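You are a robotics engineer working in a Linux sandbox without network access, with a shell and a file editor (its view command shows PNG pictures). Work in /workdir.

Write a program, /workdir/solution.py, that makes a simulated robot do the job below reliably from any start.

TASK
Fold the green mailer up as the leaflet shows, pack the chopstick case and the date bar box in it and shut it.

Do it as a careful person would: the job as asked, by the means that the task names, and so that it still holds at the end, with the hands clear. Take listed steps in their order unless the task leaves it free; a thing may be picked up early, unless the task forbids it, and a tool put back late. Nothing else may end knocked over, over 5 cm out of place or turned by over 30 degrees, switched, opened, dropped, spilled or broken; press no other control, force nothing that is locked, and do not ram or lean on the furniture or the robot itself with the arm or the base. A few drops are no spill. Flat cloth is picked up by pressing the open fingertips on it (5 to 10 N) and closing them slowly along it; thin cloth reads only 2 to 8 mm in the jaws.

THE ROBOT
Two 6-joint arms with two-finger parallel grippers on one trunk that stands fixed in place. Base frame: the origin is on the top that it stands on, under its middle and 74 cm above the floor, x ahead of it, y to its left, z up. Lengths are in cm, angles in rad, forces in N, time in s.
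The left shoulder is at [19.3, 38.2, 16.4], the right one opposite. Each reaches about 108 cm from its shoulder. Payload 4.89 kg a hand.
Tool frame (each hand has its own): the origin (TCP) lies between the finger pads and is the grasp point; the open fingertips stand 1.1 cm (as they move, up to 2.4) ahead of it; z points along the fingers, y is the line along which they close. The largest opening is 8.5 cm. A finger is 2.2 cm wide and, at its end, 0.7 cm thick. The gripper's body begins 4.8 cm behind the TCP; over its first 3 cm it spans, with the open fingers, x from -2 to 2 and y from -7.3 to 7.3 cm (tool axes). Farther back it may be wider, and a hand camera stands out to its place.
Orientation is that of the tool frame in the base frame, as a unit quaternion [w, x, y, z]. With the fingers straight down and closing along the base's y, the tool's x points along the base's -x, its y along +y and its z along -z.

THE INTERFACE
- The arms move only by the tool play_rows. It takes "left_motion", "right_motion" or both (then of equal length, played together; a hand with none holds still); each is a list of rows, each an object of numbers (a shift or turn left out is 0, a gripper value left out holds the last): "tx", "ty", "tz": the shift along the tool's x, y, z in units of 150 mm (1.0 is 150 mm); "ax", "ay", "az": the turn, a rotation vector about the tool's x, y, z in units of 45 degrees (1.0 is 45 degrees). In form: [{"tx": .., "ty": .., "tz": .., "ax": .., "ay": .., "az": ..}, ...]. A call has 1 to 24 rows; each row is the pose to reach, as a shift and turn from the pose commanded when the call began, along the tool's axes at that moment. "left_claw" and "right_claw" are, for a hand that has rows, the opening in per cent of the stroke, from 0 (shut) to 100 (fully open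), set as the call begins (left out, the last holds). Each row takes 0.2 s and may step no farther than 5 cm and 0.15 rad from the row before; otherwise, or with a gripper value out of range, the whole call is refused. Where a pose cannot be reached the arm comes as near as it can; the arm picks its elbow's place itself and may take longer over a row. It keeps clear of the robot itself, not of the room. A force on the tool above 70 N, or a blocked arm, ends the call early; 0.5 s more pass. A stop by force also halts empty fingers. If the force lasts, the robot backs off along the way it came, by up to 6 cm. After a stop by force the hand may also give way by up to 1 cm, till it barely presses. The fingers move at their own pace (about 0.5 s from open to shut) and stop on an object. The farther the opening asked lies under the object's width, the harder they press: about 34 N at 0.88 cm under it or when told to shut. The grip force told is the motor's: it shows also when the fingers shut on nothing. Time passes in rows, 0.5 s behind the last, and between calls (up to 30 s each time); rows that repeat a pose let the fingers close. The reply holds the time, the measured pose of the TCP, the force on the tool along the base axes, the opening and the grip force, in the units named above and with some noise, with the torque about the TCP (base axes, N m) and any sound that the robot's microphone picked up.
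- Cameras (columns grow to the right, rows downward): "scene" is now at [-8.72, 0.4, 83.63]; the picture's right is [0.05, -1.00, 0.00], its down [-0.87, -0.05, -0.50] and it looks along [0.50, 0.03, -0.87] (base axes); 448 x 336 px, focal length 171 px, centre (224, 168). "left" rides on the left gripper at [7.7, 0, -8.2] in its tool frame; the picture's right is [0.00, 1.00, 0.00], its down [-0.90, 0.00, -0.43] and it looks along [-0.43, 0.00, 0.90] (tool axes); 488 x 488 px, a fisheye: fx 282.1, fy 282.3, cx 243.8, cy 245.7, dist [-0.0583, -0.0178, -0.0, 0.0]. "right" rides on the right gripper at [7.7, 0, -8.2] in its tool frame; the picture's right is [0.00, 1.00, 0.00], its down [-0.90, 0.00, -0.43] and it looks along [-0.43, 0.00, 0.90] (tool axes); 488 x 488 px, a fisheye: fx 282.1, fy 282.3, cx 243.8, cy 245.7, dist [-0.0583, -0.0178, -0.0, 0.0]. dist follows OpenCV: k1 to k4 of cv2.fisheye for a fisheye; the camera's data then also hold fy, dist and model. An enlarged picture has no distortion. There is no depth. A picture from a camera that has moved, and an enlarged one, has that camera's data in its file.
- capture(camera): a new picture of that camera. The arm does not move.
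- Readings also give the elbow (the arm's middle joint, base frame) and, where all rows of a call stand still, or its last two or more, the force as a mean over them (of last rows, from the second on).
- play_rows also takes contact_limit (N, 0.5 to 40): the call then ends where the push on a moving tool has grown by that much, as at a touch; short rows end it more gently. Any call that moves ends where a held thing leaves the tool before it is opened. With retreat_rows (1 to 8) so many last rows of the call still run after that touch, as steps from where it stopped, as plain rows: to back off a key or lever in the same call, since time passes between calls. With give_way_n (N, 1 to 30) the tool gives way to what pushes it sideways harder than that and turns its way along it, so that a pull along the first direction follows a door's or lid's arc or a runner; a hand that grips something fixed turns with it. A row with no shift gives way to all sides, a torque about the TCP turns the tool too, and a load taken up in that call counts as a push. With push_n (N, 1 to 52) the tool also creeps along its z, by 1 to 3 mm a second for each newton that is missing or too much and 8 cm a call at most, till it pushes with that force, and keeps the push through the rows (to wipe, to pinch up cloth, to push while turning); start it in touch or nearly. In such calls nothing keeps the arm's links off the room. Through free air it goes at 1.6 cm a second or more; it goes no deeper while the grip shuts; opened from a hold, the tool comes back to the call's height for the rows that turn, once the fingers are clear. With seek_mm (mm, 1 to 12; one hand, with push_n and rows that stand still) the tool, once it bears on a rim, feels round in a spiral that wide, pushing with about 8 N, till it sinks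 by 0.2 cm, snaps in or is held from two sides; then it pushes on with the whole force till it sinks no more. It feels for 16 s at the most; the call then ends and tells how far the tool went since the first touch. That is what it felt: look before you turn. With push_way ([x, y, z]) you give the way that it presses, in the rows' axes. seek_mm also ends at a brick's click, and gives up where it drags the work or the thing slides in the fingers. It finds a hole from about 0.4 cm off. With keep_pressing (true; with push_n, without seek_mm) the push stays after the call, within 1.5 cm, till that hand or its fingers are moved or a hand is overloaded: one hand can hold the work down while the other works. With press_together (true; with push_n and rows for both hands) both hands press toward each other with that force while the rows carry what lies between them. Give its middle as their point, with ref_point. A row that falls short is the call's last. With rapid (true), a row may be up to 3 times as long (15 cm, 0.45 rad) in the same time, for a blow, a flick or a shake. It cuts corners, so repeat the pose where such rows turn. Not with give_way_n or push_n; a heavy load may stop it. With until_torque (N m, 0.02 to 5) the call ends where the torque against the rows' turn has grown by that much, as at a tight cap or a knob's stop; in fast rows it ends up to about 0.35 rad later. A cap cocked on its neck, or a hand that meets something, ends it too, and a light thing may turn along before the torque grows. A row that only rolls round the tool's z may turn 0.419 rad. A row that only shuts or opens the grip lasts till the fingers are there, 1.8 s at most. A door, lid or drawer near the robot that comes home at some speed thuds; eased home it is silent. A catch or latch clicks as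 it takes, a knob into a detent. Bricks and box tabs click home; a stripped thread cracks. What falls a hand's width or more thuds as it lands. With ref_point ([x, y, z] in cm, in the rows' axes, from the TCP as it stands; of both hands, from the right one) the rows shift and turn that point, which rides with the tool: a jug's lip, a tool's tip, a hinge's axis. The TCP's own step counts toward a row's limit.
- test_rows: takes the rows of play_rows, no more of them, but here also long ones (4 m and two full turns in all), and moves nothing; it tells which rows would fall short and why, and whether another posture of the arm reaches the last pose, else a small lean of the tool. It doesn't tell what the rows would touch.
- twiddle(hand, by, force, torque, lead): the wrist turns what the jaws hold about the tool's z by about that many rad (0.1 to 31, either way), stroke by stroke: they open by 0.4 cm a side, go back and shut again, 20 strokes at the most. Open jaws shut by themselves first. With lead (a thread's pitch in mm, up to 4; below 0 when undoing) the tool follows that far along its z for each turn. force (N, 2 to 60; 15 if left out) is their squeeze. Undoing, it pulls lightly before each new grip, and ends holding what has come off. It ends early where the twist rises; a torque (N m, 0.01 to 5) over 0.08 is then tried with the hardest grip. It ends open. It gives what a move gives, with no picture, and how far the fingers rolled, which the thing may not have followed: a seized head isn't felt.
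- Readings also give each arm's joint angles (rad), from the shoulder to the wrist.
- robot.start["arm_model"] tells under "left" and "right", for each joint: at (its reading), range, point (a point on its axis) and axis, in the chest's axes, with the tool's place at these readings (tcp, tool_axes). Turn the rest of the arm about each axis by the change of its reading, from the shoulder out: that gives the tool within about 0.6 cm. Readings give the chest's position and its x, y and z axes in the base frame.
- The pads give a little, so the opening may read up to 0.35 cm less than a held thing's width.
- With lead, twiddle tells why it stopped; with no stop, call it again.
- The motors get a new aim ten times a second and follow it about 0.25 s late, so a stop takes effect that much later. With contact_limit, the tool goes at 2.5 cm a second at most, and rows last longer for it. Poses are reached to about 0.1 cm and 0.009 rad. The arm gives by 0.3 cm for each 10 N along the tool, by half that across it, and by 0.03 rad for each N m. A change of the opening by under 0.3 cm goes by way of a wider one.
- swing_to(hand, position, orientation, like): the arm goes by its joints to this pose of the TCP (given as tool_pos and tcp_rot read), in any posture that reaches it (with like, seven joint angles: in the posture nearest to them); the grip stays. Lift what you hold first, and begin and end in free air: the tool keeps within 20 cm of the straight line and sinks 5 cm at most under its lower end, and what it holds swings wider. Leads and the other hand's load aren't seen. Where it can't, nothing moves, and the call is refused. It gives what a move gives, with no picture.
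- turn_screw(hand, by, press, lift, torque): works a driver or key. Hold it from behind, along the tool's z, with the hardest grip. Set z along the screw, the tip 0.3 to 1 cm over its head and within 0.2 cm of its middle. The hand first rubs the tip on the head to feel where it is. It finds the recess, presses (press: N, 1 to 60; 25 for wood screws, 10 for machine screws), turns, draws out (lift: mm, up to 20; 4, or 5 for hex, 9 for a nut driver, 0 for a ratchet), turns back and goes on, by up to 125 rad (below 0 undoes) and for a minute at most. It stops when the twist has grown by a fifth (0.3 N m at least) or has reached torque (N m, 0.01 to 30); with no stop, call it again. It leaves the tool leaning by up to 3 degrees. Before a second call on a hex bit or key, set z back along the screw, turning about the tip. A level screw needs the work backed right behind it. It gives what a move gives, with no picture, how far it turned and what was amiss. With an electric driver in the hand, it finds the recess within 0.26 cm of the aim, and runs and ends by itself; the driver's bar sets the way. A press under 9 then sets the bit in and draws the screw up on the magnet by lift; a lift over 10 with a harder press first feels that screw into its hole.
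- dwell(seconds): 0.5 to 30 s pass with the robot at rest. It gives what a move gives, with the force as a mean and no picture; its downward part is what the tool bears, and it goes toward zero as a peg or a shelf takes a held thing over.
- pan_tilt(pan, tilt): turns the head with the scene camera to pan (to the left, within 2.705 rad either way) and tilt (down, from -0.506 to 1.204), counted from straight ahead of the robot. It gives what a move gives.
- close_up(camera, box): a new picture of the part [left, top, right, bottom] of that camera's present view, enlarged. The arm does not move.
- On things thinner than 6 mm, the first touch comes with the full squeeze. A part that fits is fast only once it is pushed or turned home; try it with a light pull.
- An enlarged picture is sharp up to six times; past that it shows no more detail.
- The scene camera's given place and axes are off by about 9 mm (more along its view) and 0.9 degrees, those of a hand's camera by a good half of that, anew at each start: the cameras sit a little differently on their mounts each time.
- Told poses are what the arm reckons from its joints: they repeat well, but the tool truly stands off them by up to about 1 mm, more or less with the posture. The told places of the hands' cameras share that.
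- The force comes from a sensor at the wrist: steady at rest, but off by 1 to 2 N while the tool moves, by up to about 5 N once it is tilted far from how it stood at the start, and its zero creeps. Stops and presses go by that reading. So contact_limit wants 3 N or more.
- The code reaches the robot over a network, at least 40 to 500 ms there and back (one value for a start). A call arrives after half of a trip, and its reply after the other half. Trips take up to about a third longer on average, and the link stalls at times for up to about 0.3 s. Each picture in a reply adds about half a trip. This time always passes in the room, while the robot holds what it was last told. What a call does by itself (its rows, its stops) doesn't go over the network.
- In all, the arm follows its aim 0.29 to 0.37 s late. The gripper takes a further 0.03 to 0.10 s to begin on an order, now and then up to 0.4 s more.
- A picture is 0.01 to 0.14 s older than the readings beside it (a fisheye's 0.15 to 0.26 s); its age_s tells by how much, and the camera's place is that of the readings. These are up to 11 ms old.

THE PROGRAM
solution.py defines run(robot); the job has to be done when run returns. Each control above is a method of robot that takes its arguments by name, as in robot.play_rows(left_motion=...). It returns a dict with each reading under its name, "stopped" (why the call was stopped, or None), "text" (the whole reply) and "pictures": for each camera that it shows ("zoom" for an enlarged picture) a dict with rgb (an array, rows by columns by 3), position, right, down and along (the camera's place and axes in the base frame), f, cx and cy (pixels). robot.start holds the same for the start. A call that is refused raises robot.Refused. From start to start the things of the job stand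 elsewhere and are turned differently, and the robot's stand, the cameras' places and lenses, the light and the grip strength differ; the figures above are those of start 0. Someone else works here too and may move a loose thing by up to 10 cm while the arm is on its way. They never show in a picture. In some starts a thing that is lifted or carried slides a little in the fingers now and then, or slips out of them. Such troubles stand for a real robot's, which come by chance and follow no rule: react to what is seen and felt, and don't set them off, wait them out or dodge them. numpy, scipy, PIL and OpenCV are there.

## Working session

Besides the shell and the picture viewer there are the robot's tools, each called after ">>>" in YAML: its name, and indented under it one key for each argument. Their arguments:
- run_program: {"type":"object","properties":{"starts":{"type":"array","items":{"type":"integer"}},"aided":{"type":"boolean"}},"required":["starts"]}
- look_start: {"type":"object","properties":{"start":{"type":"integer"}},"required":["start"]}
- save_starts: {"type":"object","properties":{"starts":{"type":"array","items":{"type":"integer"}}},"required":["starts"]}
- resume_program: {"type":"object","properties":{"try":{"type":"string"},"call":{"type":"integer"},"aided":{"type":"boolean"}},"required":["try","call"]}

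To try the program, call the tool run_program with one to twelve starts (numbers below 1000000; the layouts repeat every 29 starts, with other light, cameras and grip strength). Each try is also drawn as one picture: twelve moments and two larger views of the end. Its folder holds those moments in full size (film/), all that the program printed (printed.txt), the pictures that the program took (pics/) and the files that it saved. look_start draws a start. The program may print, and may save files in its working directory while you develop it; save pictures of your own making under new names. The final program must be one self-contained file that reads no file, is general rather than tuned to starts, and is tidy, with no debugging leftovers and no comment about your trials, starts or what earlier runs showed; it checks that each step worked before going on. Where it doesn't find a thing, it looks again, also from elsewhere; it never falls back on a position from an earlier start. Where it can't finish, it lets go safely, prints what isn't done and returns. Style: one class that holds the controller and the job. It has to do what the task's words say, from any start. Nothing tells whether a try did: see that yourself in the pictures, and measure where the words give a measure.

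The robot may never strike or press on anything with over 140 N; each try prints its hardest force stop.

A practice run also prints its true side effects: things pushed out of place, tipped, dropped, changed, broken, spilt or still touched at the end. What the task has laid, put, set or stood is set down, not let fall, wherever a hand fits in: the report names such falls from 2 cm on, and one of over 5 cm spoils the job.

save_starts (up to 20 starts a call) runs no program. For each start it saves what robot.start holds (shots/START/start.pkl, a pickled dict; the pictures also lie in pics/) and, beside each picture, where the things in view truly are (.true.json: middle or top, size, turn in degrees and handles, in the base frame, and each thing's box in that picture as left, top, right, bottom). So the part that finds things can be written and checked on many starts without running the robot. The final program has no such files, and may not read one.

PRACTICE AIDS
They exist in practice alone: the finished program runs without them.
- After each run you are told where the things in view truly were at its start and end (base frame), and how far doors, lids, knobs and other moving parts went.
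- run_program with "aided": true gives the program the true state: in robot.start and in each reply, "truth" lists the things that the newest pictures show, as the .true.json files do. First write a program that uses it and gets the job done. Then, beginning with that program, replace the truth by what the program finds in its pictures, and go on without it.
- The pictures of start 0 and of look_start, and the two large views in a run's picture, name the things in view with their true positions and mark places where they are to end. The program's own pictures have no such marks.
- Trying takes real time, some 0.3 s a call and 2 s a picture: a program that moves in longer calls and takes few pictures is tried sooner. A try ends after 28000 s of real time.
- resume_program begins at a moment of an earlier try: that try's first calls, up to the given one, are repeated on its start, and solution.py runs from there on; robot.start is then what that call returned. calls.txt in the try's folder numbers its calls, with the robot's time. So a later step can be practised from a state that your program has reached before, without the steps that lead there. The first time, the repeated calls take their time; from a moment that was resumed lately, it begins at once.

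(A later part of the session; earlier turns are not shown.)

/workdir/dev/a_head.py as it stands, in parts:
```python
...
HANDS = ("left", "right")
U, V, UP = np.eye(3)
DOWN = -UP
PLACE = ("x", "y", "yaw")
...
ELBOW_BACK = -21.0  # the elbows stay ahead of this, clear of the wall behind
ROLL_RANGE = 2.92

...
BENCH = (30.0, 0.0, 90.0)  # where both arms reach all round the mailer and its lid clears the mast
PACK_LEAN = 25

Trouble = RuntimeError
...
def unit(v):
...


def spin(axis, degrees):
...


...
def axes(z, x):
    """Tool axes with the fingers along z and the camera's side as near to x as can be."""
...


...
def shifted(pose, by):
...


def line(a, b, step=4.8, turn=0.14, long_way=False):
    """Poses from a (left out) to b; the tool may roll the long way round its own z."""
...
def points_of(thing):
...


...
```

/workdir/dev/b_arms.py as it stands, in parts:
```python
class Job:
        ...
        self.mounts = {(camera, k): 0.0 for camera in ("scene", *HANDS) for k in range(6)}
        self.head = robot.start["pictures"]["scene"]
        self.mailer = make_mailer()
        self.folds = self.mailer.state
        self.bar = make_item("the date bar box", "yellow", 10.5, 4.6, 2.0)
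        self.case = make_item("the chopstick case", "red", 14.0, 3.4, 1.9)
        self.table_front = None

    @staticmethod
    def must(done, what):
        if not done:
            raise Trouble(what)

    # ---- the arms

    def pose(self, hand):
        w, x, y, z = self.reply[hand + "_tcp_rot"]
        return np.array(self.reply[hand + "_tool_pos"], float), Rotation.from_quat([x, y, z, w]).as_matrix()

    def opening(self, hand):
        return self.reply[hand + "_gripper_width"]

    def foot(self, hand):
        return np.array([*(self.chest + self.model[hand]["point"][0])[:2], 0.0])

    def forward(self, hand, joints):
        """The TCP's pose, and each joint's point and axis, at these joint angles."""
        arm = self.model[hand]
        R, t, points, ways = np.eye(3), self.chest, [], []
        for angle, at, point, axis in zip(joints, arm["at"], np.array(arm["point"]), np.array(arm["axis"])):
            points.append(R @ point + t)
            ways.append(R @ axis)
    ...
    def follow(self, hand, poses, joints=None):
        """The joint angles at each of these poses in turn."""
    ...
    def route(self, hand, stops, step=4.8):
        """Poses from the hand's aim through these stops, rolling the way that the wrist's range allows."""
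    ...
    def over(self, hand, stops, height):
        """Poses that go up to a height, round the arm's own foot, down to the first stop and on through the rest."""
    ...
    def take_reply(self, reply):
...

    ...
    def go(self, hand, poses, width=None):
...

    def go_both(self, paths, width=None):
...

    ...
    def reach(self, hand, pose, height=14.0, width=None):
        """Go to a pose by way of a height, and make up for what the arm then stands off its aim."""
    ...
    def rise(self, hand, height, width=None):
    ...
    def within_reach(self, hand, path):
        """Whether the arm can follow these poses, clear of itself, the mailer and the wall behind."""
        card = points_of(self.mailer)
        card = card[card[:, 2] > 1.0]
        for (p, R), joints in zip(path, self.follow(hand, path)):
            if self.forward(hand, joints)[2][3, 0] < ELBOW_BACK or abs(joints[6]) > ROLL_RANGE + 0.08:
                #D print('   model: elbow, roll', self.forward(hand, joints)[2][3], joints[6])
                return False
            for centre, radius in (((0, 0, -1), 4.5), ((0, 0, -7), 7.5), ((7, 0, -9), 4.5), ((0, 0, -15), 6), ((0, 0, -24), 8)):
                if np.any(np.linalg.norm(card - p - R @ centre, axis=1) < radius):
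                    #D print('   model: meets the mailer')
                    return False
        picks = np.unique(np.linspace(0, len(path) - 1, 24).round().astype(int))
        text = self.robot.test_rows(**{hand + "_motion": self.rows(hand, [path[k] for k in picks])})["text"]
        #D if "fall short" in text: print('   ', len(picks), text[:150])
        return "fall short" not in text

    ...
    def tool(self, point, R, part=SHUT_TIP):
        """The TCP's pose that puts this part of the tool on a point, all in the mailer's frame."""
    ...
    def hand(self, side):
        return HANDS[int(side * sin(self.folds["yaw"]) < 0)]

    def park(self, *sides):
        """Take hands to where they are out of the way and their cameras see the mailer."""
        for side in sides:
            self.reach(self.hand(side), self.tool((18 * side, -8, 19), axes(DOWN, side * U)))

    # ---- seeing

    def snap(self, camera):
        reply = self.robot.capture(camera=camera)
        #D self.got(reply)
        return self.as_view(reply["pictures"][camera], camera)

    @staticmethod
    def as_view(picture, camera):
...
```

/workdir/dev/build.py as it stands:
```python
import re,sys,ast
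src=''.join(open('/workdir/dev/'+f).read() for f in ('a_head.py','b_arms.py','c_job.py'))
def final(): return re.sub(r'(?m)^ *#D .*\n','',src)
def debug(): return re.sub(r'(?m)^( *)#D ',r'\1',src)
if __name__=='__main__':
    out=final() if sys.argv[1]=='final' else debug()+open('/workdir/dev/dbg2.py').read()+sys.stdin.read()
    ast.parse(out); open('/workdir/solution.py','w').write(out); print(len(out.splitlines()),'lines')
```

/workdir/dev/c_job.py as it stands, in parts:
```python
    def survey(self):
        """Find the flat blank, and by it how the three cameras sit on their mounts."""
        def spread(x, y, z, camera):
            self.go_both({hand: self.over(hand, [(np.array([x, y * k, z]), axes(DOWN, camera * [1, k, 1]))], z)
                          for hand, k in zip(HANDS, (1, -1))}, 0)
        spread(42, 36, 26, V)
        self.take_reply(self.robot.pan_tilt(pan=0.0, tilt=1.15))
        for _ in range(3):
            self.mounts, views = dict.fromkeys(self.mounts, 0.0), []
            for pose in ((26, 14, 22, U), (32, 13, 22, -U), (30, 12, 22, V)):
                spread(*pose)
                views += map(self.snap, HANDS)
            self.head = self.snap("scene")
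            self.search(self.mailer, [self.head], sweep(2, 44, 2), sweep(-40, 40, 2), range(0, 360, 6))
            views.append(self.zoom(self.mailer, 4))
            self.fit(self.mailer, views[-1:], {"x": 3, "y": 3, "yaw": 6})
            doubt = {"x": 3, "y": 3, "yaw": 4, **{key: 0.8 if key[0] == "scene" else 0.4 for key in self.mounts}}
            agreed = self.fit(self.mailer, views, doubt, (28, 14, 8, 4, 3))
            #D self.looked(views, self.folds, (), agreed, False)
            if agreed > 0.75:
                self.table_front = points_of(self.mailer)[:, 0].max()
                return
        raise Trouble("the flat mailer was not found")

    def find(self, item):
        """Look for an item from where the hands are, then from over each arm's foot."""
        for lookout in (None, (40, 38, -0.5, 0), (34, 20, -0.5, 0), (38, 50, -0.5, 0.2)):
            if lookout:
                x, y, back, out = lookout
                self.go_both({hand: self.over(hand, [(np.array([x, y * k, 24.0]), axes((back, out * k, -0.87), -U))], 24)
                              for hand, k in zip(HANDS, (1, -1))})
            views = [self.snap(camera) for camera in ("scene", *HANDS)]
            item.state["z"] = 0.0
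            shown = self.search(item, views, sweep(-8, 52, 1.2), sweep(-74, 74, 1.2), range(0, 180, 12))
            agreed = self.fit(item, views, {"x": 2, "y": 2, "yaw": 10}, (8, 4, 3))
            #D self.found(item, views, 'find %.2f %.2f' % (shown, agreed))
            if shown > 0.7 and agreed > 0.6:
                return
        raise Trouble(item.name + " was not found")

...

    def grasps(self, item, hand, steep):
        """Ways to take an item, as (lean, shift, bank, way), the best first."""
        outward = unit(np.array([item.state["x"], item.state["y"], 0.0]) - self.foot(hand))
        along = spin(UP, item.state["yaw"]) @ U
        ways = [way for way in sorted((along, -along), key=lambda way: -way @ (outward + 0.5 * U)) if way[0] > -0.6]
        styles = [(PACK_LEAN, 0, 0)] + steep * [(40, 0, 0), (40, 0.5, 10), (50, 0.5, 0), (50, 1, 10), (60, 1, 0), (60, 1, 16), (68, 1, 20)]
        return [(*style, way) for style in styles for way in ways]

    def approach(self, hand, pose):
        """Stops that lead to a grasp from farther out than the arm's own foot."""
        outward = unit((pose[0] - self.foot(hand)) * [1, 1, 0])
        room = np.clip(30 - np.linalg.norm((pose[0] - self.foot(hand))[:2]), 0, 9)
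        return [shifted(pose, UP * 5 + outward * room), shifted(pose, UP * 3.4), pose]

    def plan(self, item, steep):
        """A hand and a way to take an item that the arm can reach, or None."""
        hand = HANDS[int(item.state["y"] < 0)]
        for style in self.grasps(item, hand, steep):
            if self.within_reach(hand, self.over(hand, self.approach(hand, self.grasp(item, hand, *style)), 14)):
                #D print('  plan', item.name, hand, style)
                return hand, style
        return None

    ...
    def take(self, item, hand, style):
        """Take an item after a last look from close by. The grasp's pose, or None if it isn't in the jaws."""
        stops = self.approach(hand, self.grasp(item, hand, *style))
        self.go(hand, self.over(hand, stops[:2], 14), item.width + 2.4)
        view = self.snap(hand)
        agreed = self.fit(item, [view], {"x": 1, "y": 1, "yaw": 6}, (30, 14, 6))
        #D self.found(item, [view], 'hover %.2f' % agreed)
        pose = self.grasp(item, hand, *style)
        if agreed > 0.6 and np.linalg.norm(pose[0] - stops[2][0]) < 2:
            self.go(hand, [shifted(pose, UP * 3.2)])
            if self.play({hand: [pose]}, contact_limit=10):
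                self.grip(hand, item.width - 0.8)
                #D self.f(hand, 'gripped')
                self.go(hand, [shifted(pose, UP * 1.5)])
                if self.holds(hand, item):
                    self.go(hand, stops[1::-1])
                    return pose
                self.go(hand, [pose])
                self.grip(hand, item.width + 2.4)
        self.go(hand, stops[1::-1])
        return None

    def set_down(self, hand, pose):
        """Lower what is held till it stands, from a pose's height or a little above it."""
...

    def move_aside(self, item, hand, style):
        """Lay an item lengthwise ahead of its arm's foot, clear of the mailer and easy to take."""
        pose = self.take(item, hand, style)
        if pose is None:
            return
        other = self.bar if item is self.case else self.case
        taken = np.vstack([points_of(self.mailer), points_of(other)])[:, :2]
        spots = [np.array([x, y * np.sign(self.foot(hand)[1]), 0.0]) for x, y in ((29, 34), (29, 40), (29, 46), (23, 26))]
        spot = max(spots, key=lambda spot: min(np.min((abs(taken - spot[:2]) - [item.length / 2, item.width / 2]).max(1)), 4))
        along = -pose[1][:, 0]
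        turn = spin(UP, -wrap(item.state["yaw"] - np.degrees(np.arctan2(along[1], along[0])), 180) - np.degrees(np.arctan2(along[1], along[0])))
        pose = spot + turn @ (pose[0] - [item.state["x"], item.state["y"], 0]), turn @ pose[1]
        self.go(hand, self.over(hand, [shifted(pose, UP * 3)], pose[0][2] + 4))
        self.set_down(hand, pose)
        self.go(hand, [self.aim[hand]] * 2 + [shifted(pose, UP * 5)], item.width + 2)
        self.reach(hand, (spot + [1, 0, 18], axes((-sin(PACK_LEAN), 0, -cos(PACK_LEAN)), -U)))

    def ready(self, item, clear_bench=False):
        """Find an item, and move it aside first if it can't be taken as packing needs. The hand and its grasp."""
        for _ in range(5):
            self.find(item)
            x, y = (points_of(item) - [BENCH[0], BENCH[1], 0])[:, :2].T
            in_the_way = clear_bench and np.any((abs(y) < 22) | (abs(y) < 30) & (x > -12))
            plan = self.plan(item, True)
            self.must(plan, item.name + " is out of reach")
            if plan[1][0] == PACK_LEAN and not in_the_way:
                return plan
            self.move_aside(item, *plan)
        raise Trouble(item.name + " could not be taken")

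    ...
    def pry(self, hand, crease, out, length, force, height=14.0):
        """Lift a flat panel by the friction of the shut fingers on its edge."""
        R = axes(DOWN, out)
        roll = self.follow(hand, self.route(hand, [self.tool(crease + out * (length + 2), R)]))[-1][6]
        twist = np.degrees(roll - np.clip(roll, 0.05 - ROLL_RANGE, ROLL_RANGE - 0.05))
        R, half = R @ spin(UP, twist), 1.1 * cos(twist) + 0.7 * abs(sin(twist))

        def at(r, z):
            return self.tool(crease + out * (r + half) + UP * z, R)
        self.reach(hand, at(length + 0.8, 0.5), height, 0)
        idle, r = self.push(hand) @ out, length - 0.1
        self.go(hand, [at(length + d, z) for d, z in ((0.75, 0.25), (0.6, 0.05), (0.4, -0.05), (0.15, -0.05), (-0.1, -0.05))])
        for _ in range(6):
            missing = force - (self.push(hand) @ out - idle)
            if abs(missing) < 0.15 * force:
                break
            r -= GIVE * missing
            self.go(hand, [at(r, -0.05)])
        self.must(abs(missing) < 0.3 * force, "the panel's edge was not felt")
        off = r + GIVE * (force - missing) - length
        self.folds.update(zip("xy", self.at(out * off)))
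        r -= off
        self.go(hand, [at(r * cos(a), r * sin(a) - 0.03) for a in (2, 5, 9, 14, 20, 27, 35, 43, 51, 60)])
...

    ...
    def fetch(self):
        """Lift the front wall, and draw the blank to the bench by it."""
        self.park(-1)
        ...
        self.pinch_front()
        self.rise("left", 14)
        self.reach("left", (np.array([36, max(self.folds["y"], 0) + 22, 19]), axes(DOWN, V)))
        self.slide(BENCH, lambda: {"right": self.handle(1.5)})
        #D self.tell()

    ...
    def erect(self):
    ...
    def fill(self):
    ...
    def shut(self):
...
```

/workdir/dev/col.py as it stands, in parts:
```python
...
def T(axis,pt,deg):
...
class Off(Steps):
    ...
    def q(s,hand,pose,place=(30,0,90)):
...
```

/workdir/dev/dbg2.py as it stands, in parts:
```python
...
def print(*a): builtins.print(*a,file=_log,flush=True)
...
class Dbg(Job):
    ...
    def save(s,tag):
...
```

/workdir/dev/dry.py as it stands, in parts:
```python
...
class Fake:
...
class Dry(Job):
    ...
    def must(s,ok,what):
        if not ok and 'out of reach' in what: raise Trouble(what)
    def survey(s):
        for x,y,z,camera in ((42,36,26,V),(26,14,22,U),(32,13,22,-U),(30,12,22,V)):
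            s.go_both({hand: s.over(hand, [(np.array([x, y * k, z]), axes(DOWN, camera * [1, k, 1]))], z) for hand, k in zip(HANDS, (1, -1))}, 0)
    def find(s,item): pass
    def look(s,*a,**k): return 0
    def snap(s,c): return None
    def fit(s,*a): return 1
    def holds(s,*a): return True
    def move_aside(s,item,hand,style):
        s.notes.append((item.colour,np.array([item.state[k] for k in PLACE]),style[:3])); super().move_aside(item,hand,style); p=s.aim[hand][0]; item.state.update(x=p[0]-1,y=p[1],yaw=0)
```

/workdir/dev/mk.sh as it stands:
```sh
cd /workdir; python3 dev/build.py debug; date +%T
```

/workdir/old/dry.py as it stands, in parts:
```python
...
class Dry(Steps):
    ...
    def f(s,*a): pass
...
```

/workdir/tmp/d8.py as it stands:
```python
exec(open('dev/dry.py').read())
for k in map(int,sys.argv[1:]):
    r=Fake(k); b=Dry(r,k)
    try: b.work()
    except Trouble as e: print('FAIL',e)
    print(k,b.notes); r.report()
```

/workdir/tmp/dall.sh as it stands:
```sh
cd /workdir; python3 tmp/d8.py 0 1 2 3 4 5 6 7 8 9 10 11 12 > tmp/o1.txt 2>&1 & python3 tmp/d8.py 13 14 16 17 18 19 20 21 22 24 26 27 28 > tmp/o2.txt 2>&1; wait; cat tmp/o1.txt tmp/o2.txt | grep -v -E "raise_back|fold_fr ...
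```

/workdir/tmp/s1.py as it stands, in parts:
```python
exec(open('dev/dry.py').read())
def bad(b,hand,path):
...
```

```bash
cd /workdir; python3 - <<'E'
import re
def sub(f,a,b):
    s=open(f).read(); assert s.count(a)==1,(a,s.count(a)); open(f,'w').write(s.replace(a,b))
def between(f,a,b,new):
    s=open(f).read(); i=s.index(a); j=s.index(b,i); open(f,'w').write(s[:i]+new+s[j:])
B,C='dev/b_arms.py','dev/c_job.py'
between(B,'    def park(self','    # ---- seeing','''    @staticmethod
    def station(hand, point, fingers, camera):
        """A pose of the left hand in the base frame, or its mirror image for the right hand."""
        mirror = np.array([1, 1 if hand == "left" else -1, 1.0])
        return point * mirror, axes(fingers * mirror, camera * mirror)

    def spread(self, point, fingers, camera):
        self.go_both({hand: self.over(hand, [self.station(hand, point, fingers, camera)], point[2]) for hand in HANDS}, 0)

    def park(self, *sides):
        """Take hands to where they are out of the way and their cameras see the mailer."""
        for hand in map(self.hand, sides):
            pose = self.station(hand, (max(self.folds["x"], BENCH[0]) + 8, 18, 19), DOWN, V)
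            self.reach(hand, shifted(pose, V * self.folds["y"]))

''')
between(C,'        def spread(x, y, z','        self.take_reply(self.robot.pan_tilt','        self.spread((42, 36, 26), DOWN, V)\n')
sub(C,'''            for pose in ((26, 14, 22, U), (32, 13, 22, -U), (30, 12, 22, V)):
                spread(*pose)
''','''            for point, camera in (((26, 14, 22), U), ((32, 13, 22), -U), ((30, 12, 22), V)):
                self.spread(point, DOWN, camera)
''')
between(C,'        """Look for an item from where','            views = [self.snap(camera) for camera in ("scene", *HANDS)]','''        """Look for an item from over each arm's foot, and then from elsewhere."""
        for point, fingers in (LOOKOUT, ((38, 22, 24), (-0.5, 0, -0.87)), ((40, 46, 26), (-0.4, 0.3, -0.87))):
            self.spread(point, fingers, -U)
''')
between(C,'    def grasps(self','    def approach(','')
between(C,'    def plan(self','    def holds(','''    def plan(self, item):
        """A hand that can take an item, and its way of doing so as (lean, shift, bank, way), the gentlest first."""
        near, far = HANDS if item.state["y"] > 0 else HANDS[::-1]
        along = spin(UP, item.state["yaw"]) @ U
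        for hand, styles in ((near, ((PACK_LEAN, 0, 0), (40, 0, 0), (40, 0.5, 10), (50, 0.5, 0), (50, 1, 10))),
                             (far, ((20, 0, 0), (30, 0, 0), (20, 0, -10), (10, 0, -16), (40, 0, 0))),
                             (near, ((60, 1, 0), (60, 1, 16), (68, 1, 20)))):
            if hand == far:
                self.reach(near, self.station(near, (52, 46, 44), DOWN, V))
            outward = unit(np.array([item.state["x"], item.state["y"], 0.0]) - self.foot(hand))
            ways = [way for way in sorted((along, -along), key=lambda way: -way @ (outward + 0.5 * U)) if way[0] > -0.6]
            for style in [(*style, way) for style in styles for way in ways]:
                if self.within_reach(hand, self.over(hand, self.approach(hand, self.grasp(item, hand, *style)), 14)):
                    #D print('  plan', item.name, hand, style)
                    return hand, style
        raise Trouble(item.name + " is out of reach")

''')
between(C,'    def move_aside(self','    def ready(','''    def move_aside(self, item, hand, style):
        """Lay an item lengthwise ahead of the nearer arm's foot, clear of the mailer and easy to take."""
        def room(spot):
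            return min(np.min((abs(taken - spot[:2]) - [item.length / 2, item.width / 2]).max(1)), 3.5)
        taken = np.vstack([points_of(self.mailer), points_of(self.bar if item is self.case else self.case)])[:, :2]
        spots = [np.array([x, y * np.sign(item.state["y"]), 0.0]) for x, y in ((29, 35), (29, 40), (29, 46), (23, 26))]
        grasp = self.take(item, hand, style)
        if grasp is not None:
            turn = spin(UP, -item.state["yaw"])
            turn = turn if (turn @ style[3])[0] > 0 else turn @ spin(UP, 180)
            for spot in sorted(spots, key=room, reverse=True):
                pose = spot + turn @ (grasp[0] - [item.state["x"], item.state["y"], 0]), turn @ grasp[1]
                path = self.over(hand, [shifted(pose, UP * 3)], pose[0][2] + 4)
                if room(spot) > 1.5 and self.within_reach(hand, path + [pose]):
                    break
            else:
                pose, path = grasp, [shifted(grasp, UP * 3)]
            #D print('  to', pose[0])
            self.go(hand, path)
            self.set_down(hand, pose)
            #D self.f(hand, 'set')
            self.go(hand, [self.aim[hand]] * 2 + [shifted(pose, UP * 5)], item.width + 2)
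        self.reach(hand, self.station(hand, *LOOKOUT, -U))

''')
sub(C,'''            plan = self.plan(item, True)
            self.must(plan, item.name + " is out of reach")
''','''            plan = self.plan(item)
''')
sub(C,"roll = self.follow(hand, self.route(hand, [self.tool(crease + out * (length + 2), R)]))[-1][6]","roll = self.follow(hand, line(self.aim[hand], self.tool(crease + out * (length + 2), R)))[-1][6]")
sub(C,'''        self.rise("left", 14)
        self.reach("left", (np.array([36, max(self.folds["y"], 0) + 22, 19]), axes(DOWN, V)))
''','''        self.go("left", [shifted(self.aim["left"], UP * 4), shifted(self.aim["left"], UP * 12 + self.frame @ U * 6)])
        self.reach("left", (np.array([38, max(self.folds["y"], 0) + 22, 19]), axes(DOWN, V)))
''')
sub('dev/a_head.py','PACK_LEAN = 25\n','LOOKOUT = ((40, 38, 24), (-0.5, 0, -0.87))  # where the left hand looks for the items from, and its fingers\' way\nPACK_LEAN = 25\n')
s=open('dev/dry.py').read()
i=s.index('    def survey(s):'); j=s.index('    def look(s,')
s=s[:i]+'''    def survey(s):
        for p,camera in (((42,36,26),V),((26,14,22),U),((32,13,22),-U),((30,12,22),V)): s.spread(p,DOWN,camera)
    def find(s,item): s.spread(*LOOKOUT,-U)
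'''+s[j:]
i=s.index('    def move_aside')
s=s[:i]+'''    def set_down(s,hand,pose): super().set_down(hand,pose); s.last=pose
    def move_aside(s,item,hand,style):
        s.notes.append((item.colour,hand[0],np.array([item.state[k] for k in PLACE]).round(),style[:3])); g=s.grasp(item,hand,*style); c=g[1].T@(np.array([item.state['x'],item.state['y'],0])-g[0]); super().move_aside(item,hand,style); p=s.last[0]+s.last[1]@c; item.state.update(x=p[0],y=p[1],yaw=0); s.notes.append(p[:2].round())
'''
open('dev/dry.py','w').write(s)
E
bash tmp/dall.sh | grep -v "fetch r.other 9.6 l.other 9.6" | paste -sd' ' | sed -e 's/ \([0-9]*\) \[/\n\1 [/g' -e "s/[()',]//g"
```

```text
0 [yellow l [19. 34. 45.] 50 1 10 [29. 35.] red r [ 20. -37. 145.] 40 0.5 10 [ 29. -35.]]
1 [yellow l [ 6. 19. 151.] 25 0 0 [29. 35.]]  3:fetch r.q6 3.7 r.other 9.6 l.other 9.3
2 [yellow r [ 9. 27. 23.] 20 0 0 [29. 35.]]  26:pack r.m 0.9
3 [yellow l [16. 28. -5.] 40 0 0 [29. 35.] red r [ 22. -38. 79.] 40 0 0 [ 29. -35.]]
4 [red r [ 24. -32. 32.] 25 0 0 [ 29. -35.]]
5 [yellow l [ 16. 26. 117.] 25 0 0 [29. 35.] red r [ 20. -44. -30.] 40 0 0 [ 29. -46.]]  1:ready r.y -59.0
6 [yellow l [ 17. 28. -34.] 25 0 0 [29. 35.]]
7 [yellow r [ 2. 28. 3.] 20 0 0 [29. 35.] red r [ 27. -37. 98.] 40 0 0 [ 29. -35.]]
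8 [yellow l [ 19. 30. -35.] 25 0 0 [29. 35.] red r [ 23. -41. 131.] 40 0 0 [ 29. -40.]]  1:ready r.m 1.5 r.y -59.2
9 [red r [ 8. -23. -163.] 40 0 0 [ 29. -35.]]  3:fetch r.other 9.6 l.elx -21.2 l.other 9.6
10 [red l [ 6. -21. -78.] 20 0 0 [ 29. -35.]]  3:fetch r.other 9.6 l.elx -18.0 l.other 9.6  23:pack l.m -0.0
11 [yellow l [ 20. 36. -131.] 50 1 10 [29. 35.]]  3:fetch r.other 9.6 l.other 9.4
12 [red l [ 4. -28. 166.] 20 0 0 [ 29. -35.]]
13 [yellow r [ 5. 26. 28.] 20 0 0 [29. 35.]]
14 [yellow l [ 19. 31. -180.] 40 0 0 [29. 35.]]  26:pack r.y -64.0
16 [red l [ 14. -29. -35.] 20 0 0 [ 29. -35.]]
17 [yellow l [ 3. 21. -24.] 25 0 0 [29. 35.] red l [ 19. -42. 93.] 20 0 0 [ 29. -40.]]  1:ready l.m 1.0
18 [yellow l [ 14. 24. 177.] 25 0 0 [29. 35.]]  1:ready l.m 0.0  3:fetch r.q6 -1.5 r.other 6.0 l.other 9.0  26:pack r.y -61.4
19 [yellow r [ 6. 26. -160.] 20 0 0 [29. 40.] red r [ 22. -34. 121.] 40 0.5 10 [ 29. -35.]]
20 [yellow l [20. 39. 98.] 40 0.5 10 [29. 40.] red r [ 1. -23. -142.] 40 0 0 [ 29. -35.]]  1:ready l.m 1.0 r.mast 11.0  3:fetch r.other 9.6 l.elx -17.9 l.other 9.6
21 [red l [ 4. -21. -32.] 20 0 0 [ 29. -35.]]
22 [yellow l [14. 26. 20.] 40 0.5 10 [29. 35.]]  1:ready l.m 1.1
24 [red r [ 18. -32. -108.] 25 0 0 [ 29. -35.]]  1:ready r.m 1.1 r.elx -17.1
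26 [yellow l [32. 34. 55.] 25 0 0 [29. 35.] red r [ 20. -33. -61.] 40 0.5 10 [ 29. -35.]]
27 [yellow r [ 1. 20. 26.] 30 0 0 [29. 35.]]
28 [yellow l [22. 37. 86.] 40 0.5 10 [29. 35.]]
```

```bash
cd /workdir; cat > dev/ed.py <<'E'
A,B,C='/workdir/dev/a_head.py','/workdir/dev/b_arms.py','/workdir/dev/c_job.py'
def sub(f,a,b):
    s=open(f).read(); assert s.count(a)==1,(a,s.count(a)); open(f,'w').write(s.replace(a,b))
def between(f,a,b,new):
    s=open(f).read(); assert s.count(a)==1,(a,s.count(a)); i=s.index(a); j=s.index(b,i); open(f,'w').write(s[:i]+new+s[j:])
E
python3 - <<'E'
exec(open('dev/ed.py').read())
sub(B,'''            if self.forward(hand, joints)[2][3, 0] < ELBOW_BACK or abs(joints[6]) > ROLL_RANGE + 0.08:
''','''            links = self.forward(hand, joints)[2]
            if links[3, 0] < ELBOW_BACK or abs(links[:, 1]).max() > max(SIDE_ROOM, abs(p[1]) + 2) or abs(joints[6]) > ROLL_RANGE + 0.08:
''')
sub(B,"                #D print('   model: elbow, roll', self.forward(hand, joints)[2][3], joints[6])\n","")
sub(A,'ROLL_RANGE = 2.92','SIDE_ROOM = 56.0  # and the wrists within this to either side\nROLL_RANGE = 2.92')
sub(C,'((near, ((PACK_LEAN, 0, 0), (40, 0, 0),','((near, ((PACK_LEAN, 0, 0), (0, 0, 0), (40, 0, 0),')
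sub(C,'''                if self.within_reach(hand, self.over(hand, self.approach(hand, self.grasp(item, hand, *style)), 14)):
''','''                pose = self.grasp(item, hand, *style)
                if self.within_reach(hand, self.over(hand, self.approach(hand, pose), 14) + [shifted(pose, -0.8 * outward)]):
''')
E
cat > tmp/s2.py <<'E'
exec(open('dev/dry.py').read())
r=Fake(18); b=Dry(r,18); b.survey(); b.park(1,-1)
op=b.play
def play(paths,*a,**k):
    x=op(paths,*a,**k); print([f.function for f in inspect.stack(0)][1:4],list(paths),len(list(paths.values())[0]),np.degrees(r.q['right'][6]).round(),np.degrees(np.arctan2(*r.cmd['right'][1][1::-1,0])).round(), np.linalg.norm(r.X['left'][:,None]-r.X['right'][None],axis=2).min().round(1)); return x
b.play=play; b.fetch()
E
python3 tmp/s2.py; bash tmp/dall.sh | grep -v "fetch r.other 9.6 l.other 9.6" | paste -sd' ' | sed -e 's/ \([0-9]*\) \[/\n\1 [/g' -e "s/[()',]//g"
```

```text
['go', 'reach', 'park'] ['right'] 1 -83.0 -90.0 36.0
['go', 'reach', 'hold_down'] ['left'] 8 -83.0 -90.0 23.7
['go', 'hold_down', 'fetch'] ['left'] 6 -83.0 -90.0 23.9
['go', 'reach', 'pry'] ['right'] 32 176.0 45.0 12.2
['go', 'pry', 'fetch'] ['right'] 5 176.0 45.0 11.5
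['go', 'pry', 'fetch'] ['right'] 1 176.0 45.0 11.2
['go', 'pry', 'fetch'] ['right'] 1 176.0 45.0 11.0
['go', 'pry', 'fetch'] ['right'] 1 176.0 45.0 10.7
['go', 'pry', 'fetch'] ['right'] 1 176.0 45.0 10.4
['go', 'pry', 'fetch'] ['right'] 1 176.0 45.0 10.2
['go', 'pry', 'fetch'] ['right'] 1 176.0 45.0 9.9
['go', 'pry', 'fetch'] ['right'] 10 176.0 45.0 10.6
['go', 'pry', 'fetch'] ['right'] 2 176.0 45.0 11.8
['go', 'reach', 'pinch_front'] ['right'] 36 -91.0 -55.0 11.6
['go', 'pinch_front', 'fetch'] ['right'] 9 -91.0 -55.0 9.6
['go', 'grip', 'pinch_front'] ['right'] 3 -91.0 -55.0 9.6
['go', 'fetch', '<module>'] ['left'] 2 -91.0 -55.0 13.4
['go', 'reach', 'fetch'] ['left'] 7 -91.0 -55.0 29.7
['go_both', 'slide', 'fetch'] ['right'] 17 -55.0 -90.0 26.0
0 [yellow l [19. 34. 45.] 50 1 10 [29. 35.] red r [ 20. -37. 145.] 40 0.5 10 [ 29. -35.]]
1 [yellow l [ 6. 19. 151.] 25 0 0 [29. 35.] red l [ 31. -47. 152.] 10 0 -16 [ 29. -46.]]  1:ready l.miss -0.2  3:fetch r.q6 3.7 r.other 9.6 l.other 9.3
2 [yellow r [ 9. 27. 23.] 20 0 0 [29. 35.]]  26:pack r.m 0.9
3 [yellow l [16. 28. -5.] 40 0 0 [29. 35.] red r [ 22. -38. 79.] 40 0 0 [ 29. -35.]]
4 [red r [ 24. -32. 32.] 25 0 0 [ 29. -35.]]
5 [yellow l [ 16. 26. 117.] 25 0 0 [29. 35.] red l [ 20. -44. -30.] 20 0 -10 [ 29. -46.]]
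6 [yellow l [ 17. 28. -34.] 25 0 0 [29. 35.]]
7 [yellow r [ 2. 28. 3.] 20 0 0 [29. 35.] red r [ 27. -37. 98.] 40 0 0 [ 29. -35.]]
8 [yellow l [ 19. 30. -35.] 25 0 0 [29. 35.] red l [ 23. -41. 131.] 10 0 -16 [ 29. -40.]]
9 [red r [ 8. -23. -163.] 40 0 0 [ 29. -35.]]  3:fetch r.other 9.6 l.elx -21.2 l.other 9.6
10 [yellow r [24. 44. 54.] 20 0 0 [29. 40.] red l [ 6. -21. -78.] 20 0 0 [ 29. -35.]]  3:fetch r.other 9.6 l.elx -18.0 l.other 9.6
11 [yellow r [ 20. 36. -131.] 20 0 0 [29. 35.]]  3:fetch r.other 9.6 l.other 9.4
12 [red l [ 4. -28. 166.] 20 0 0 [ 29. -35.]]
13 [yellow r [ 5. 26. 28.] 20 0 0 [29. 35.]] FAIL the chopstick case could not be taken
14 [yellow l [ 19. 31. -180.] 40 0 0 [29. 35.] red r [ 30. -53. 125.] 0 0 0 [ 30. -53.] red r [ 30. -53. 0.] 0 0 0 [ 30. -53.] red r [ 30. -53. 0.] 0 0 0 [ 30. -53.] red r [ 30. -53. 0.] 0 0 0 [ 30. -53.] red r [ 30. -53. 0.] 0 0 0 [ 30. -53.]]  1:ready r.m 0.9
16 [red l [ 14. -29. -35.] 20 0 0 [ 29. -35.]]
17 [yellow l [ 3. 21. -24.] 25 0 0 [29. 35.] red l [ 19. -42. 93.] 20 0 0 [ 29. -40.]]  1:ready l.m 1.0
18 [yellow l [ 14. 24. 177.] 40 0 0 [29. 35.]]  3:fetch r.q6 -1.5 r.other 6.0 l.other 9.0  26:pack r.y -61.4
19 [yellow r [ 6. 26. -160.] 20 0 0 [29. 40.] red r [ 22. -34. 121.] 40 0.5 10 [ 29. -35.]]
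20 [yellow l [20. 39. 98.] 40 0.5 10 [29. 40.] red r [ 1. -23. -142.] 40 0 0 [ 29. -35.]]  1:ready l.m 1.0 r.mast 11.0  3:fetch r.other 9.6 l.elx -17.9 l.other 9.6
21 [red l [ 4. -21. -32.] 20 0 0 [ 29. -35.]]
22 [yellow l [14. 26. 20.] 40 0.5 10 [29. 35.]]  1:ready l.m 1.1
24 [red r [ 18. -32. -108.] 25 0 0 [ 29. -35.]]  1:ready r.m 1.1 r.elx -17.1
26 [yellow l [32. 34. 55.] 25 0 0 [29. 35.] red r [ 20. -33. -61.] 40 0.5 10 [ 29. -35.]]
27 [yellow r [ 1. 20. 26.] 30 0 0 [29. 35.]]
28 [yellow l [22. 37. 86.] 40 0.5 10 [29. 35.]]
```

```bash
cd /workdir; python3 tmp/mont.py tmp/m1.png 4 1 $(for k in 1 5 8 10 11 14 17 18 15 23 25 0; do echo shots/$k/pics/000_scene.png; done)
```

```text
(no output)
```

View /workdir/tmp/m1.png

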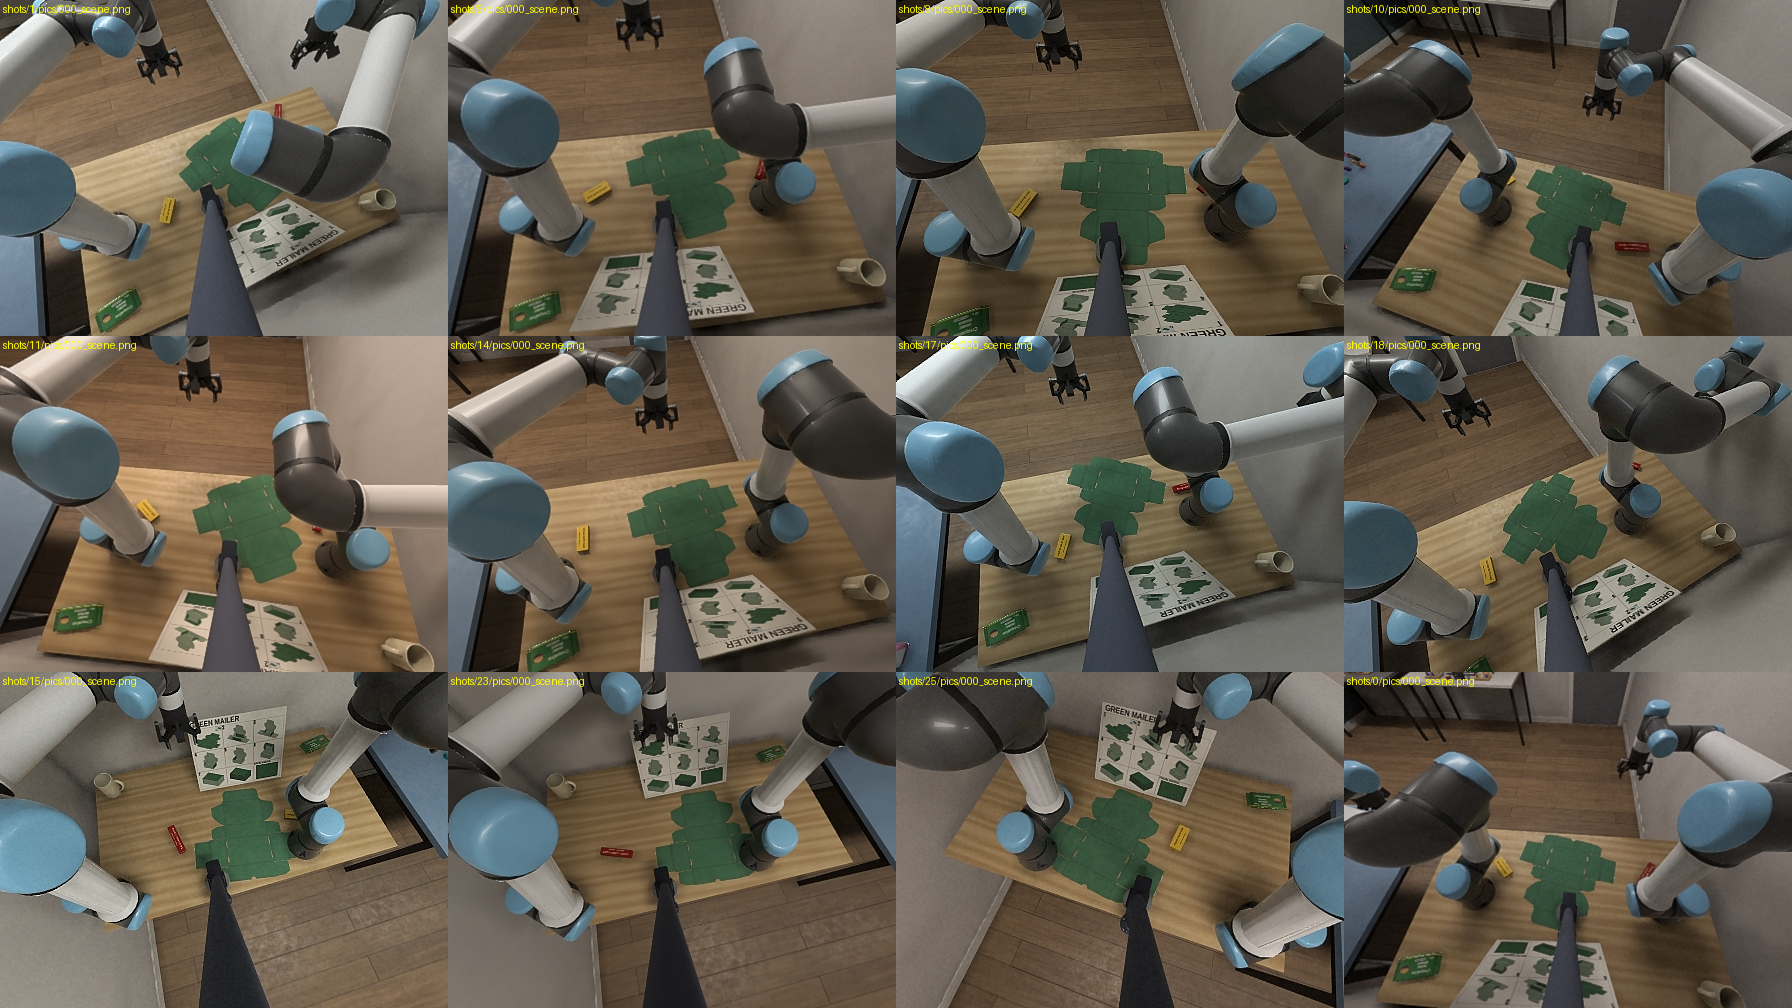

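```bash
cd /workdir; python3 - <<'E'
exec(open('dev/ed.py').read())
sub(A,'SIDE_ROOM = 56.0','SIDE_ROOM = 60.0')
sub(B,'abs(p[1]) + 2)','abs(p[1]) + 10)')
sub(C,'np.degrees(roll - np.clip(roll, 0.05 - ROLL_RANGE, ROLL_RANGE - 0.05))','np.degrees(np.clip(roll, 0.05 - ROLL_RANGE, ROLL_RANGE - 0.05) - roll)')
sub(C,'(np.array([38, max(self.folds["y"], 0) + 22, 19])','(np.array([42, max(self.folds["y"], 0) + 22, 19])')
E
bash tmp/dall.sh | grep -v "fetch r.other 9.6 l.other 9.6" | paste -sd' ' | sed -e 's/ \([0-9]*\) \[/\n\1 [/g' -e "s/[()',]//g" | grep -E ":|FAIL| l \[ [0-9]*\. -|yellow r"
bash dev/mk.sh <<'E'
def main(b,robot):
    b.survey()
    for item in (b.bar,b.case): b.ready(item,True)
    b.park(1,-1); b.look(); b.save('a')
    b.erect(); b.save('b')
    b.fill(); b.save('c')
    b.shut()
E
```

```text
1 [yellow l [ 6. 19. 151.] 25 0 0 [29. 35.]]  3:fetch r.other 9.6 l.other 9.3
2 [yellow r [ 9. 27. 23.] 20 0 0 [29. 35.]]  26:pack r.m 0.9
5 [yellow l [ 16. 26. 117.] 25 0 0 [29. 35.] red r [ 20. -44. -30.] 40 0 0 [ 29. -46.]]  1:ready r.y -59.0
7 [yellow r [ 2. 28. 3.] 20 0 0 [29. 35.] red r [ 27. -37. 98.] 40 0 0 [ 29. -35.]]
8 [yellow l [ 19. 30. -35.] 25 0 0 [29. 35.] red r [ 23. -41. 131.] 40 0 0 [ 29. -40.]]  1:ready r.m 1.5 r.y -59.2
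9 [red r [ 8. -23. -163.] 40 0 0 [ 29. -35.]]  3:fetch r.other 9.6 l.elx -21.2 l.other 9.6
10 [yellow r [24. 44. 54.] 20 0 0 [29. 40.] red l [ 6. -21. -78.] 20 0 0 [ 29. -35.]]  3:fetch r.other 9.6 l.elx -18.0 l.other 9.6
11 [yellow l [ 20. 36. -131.] 50 1 10 [29. 35.]]  3:fetch r.other 9.6 l.other 9.4
12 [red l [ 4. -28. 166.] 20 0 0 [ 29. -35.]]
13 [yellow r [ 5. 26. 28.] 20 0 0 [29. 35.]]
14 [yellow l [ 19. 31. -180.] 40 0 0 [29. 35.]]  26:pack r.y -64.0
16 [red l [ 14. -29. -35.] 20 0 0 [ 29. -35.]]
17 [yellow l [ 3. 21. -24.] 25 0 0 [29. 35.] red l [ 19. -42. 93.] 20 0 0 [ 29. -40.]]  1:ready l.m 1.0
18 [yellow l [ 14. 24. 177.] 40 0 0 [29. 35.]]  3:fetch r.other 9.6 l.other 9.0  26:pack r.y -61.4
19 [yellow r [ 6. 26. -160.] 20 0 0 [29. 40.] red r [ 22. -34. 121.] 40 0.5 10 [ 29. -35.]]
20 [yellow l [20. 39. 98.] 40 0.5 10 [29. 40.] red r [ 1. -23. -142.] 40 0 0 [ 29. -35.]]  1:ready l.m 1.0 r.mast 11.0  3:fetch r.other 9.6 l.elx -17.9 l.other 9.6
21 [red l [ 4. -21. -32.] 20 0 0 [ 29. -35.]]
22 [yellow l [14. 26. 20.] 40 0.5 10 [29. 35.]]  1:ready l.m 1.1
24 [red r [ 18. -32. -108.] 25 0 0 [ 29. -35.]]  1:ready r.m 1.1 r.elx -17.1
27 [yellow r [ 1. 20. 26.] 30 0 0 [29. 35.]]
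1193 lines
18:04:05
```

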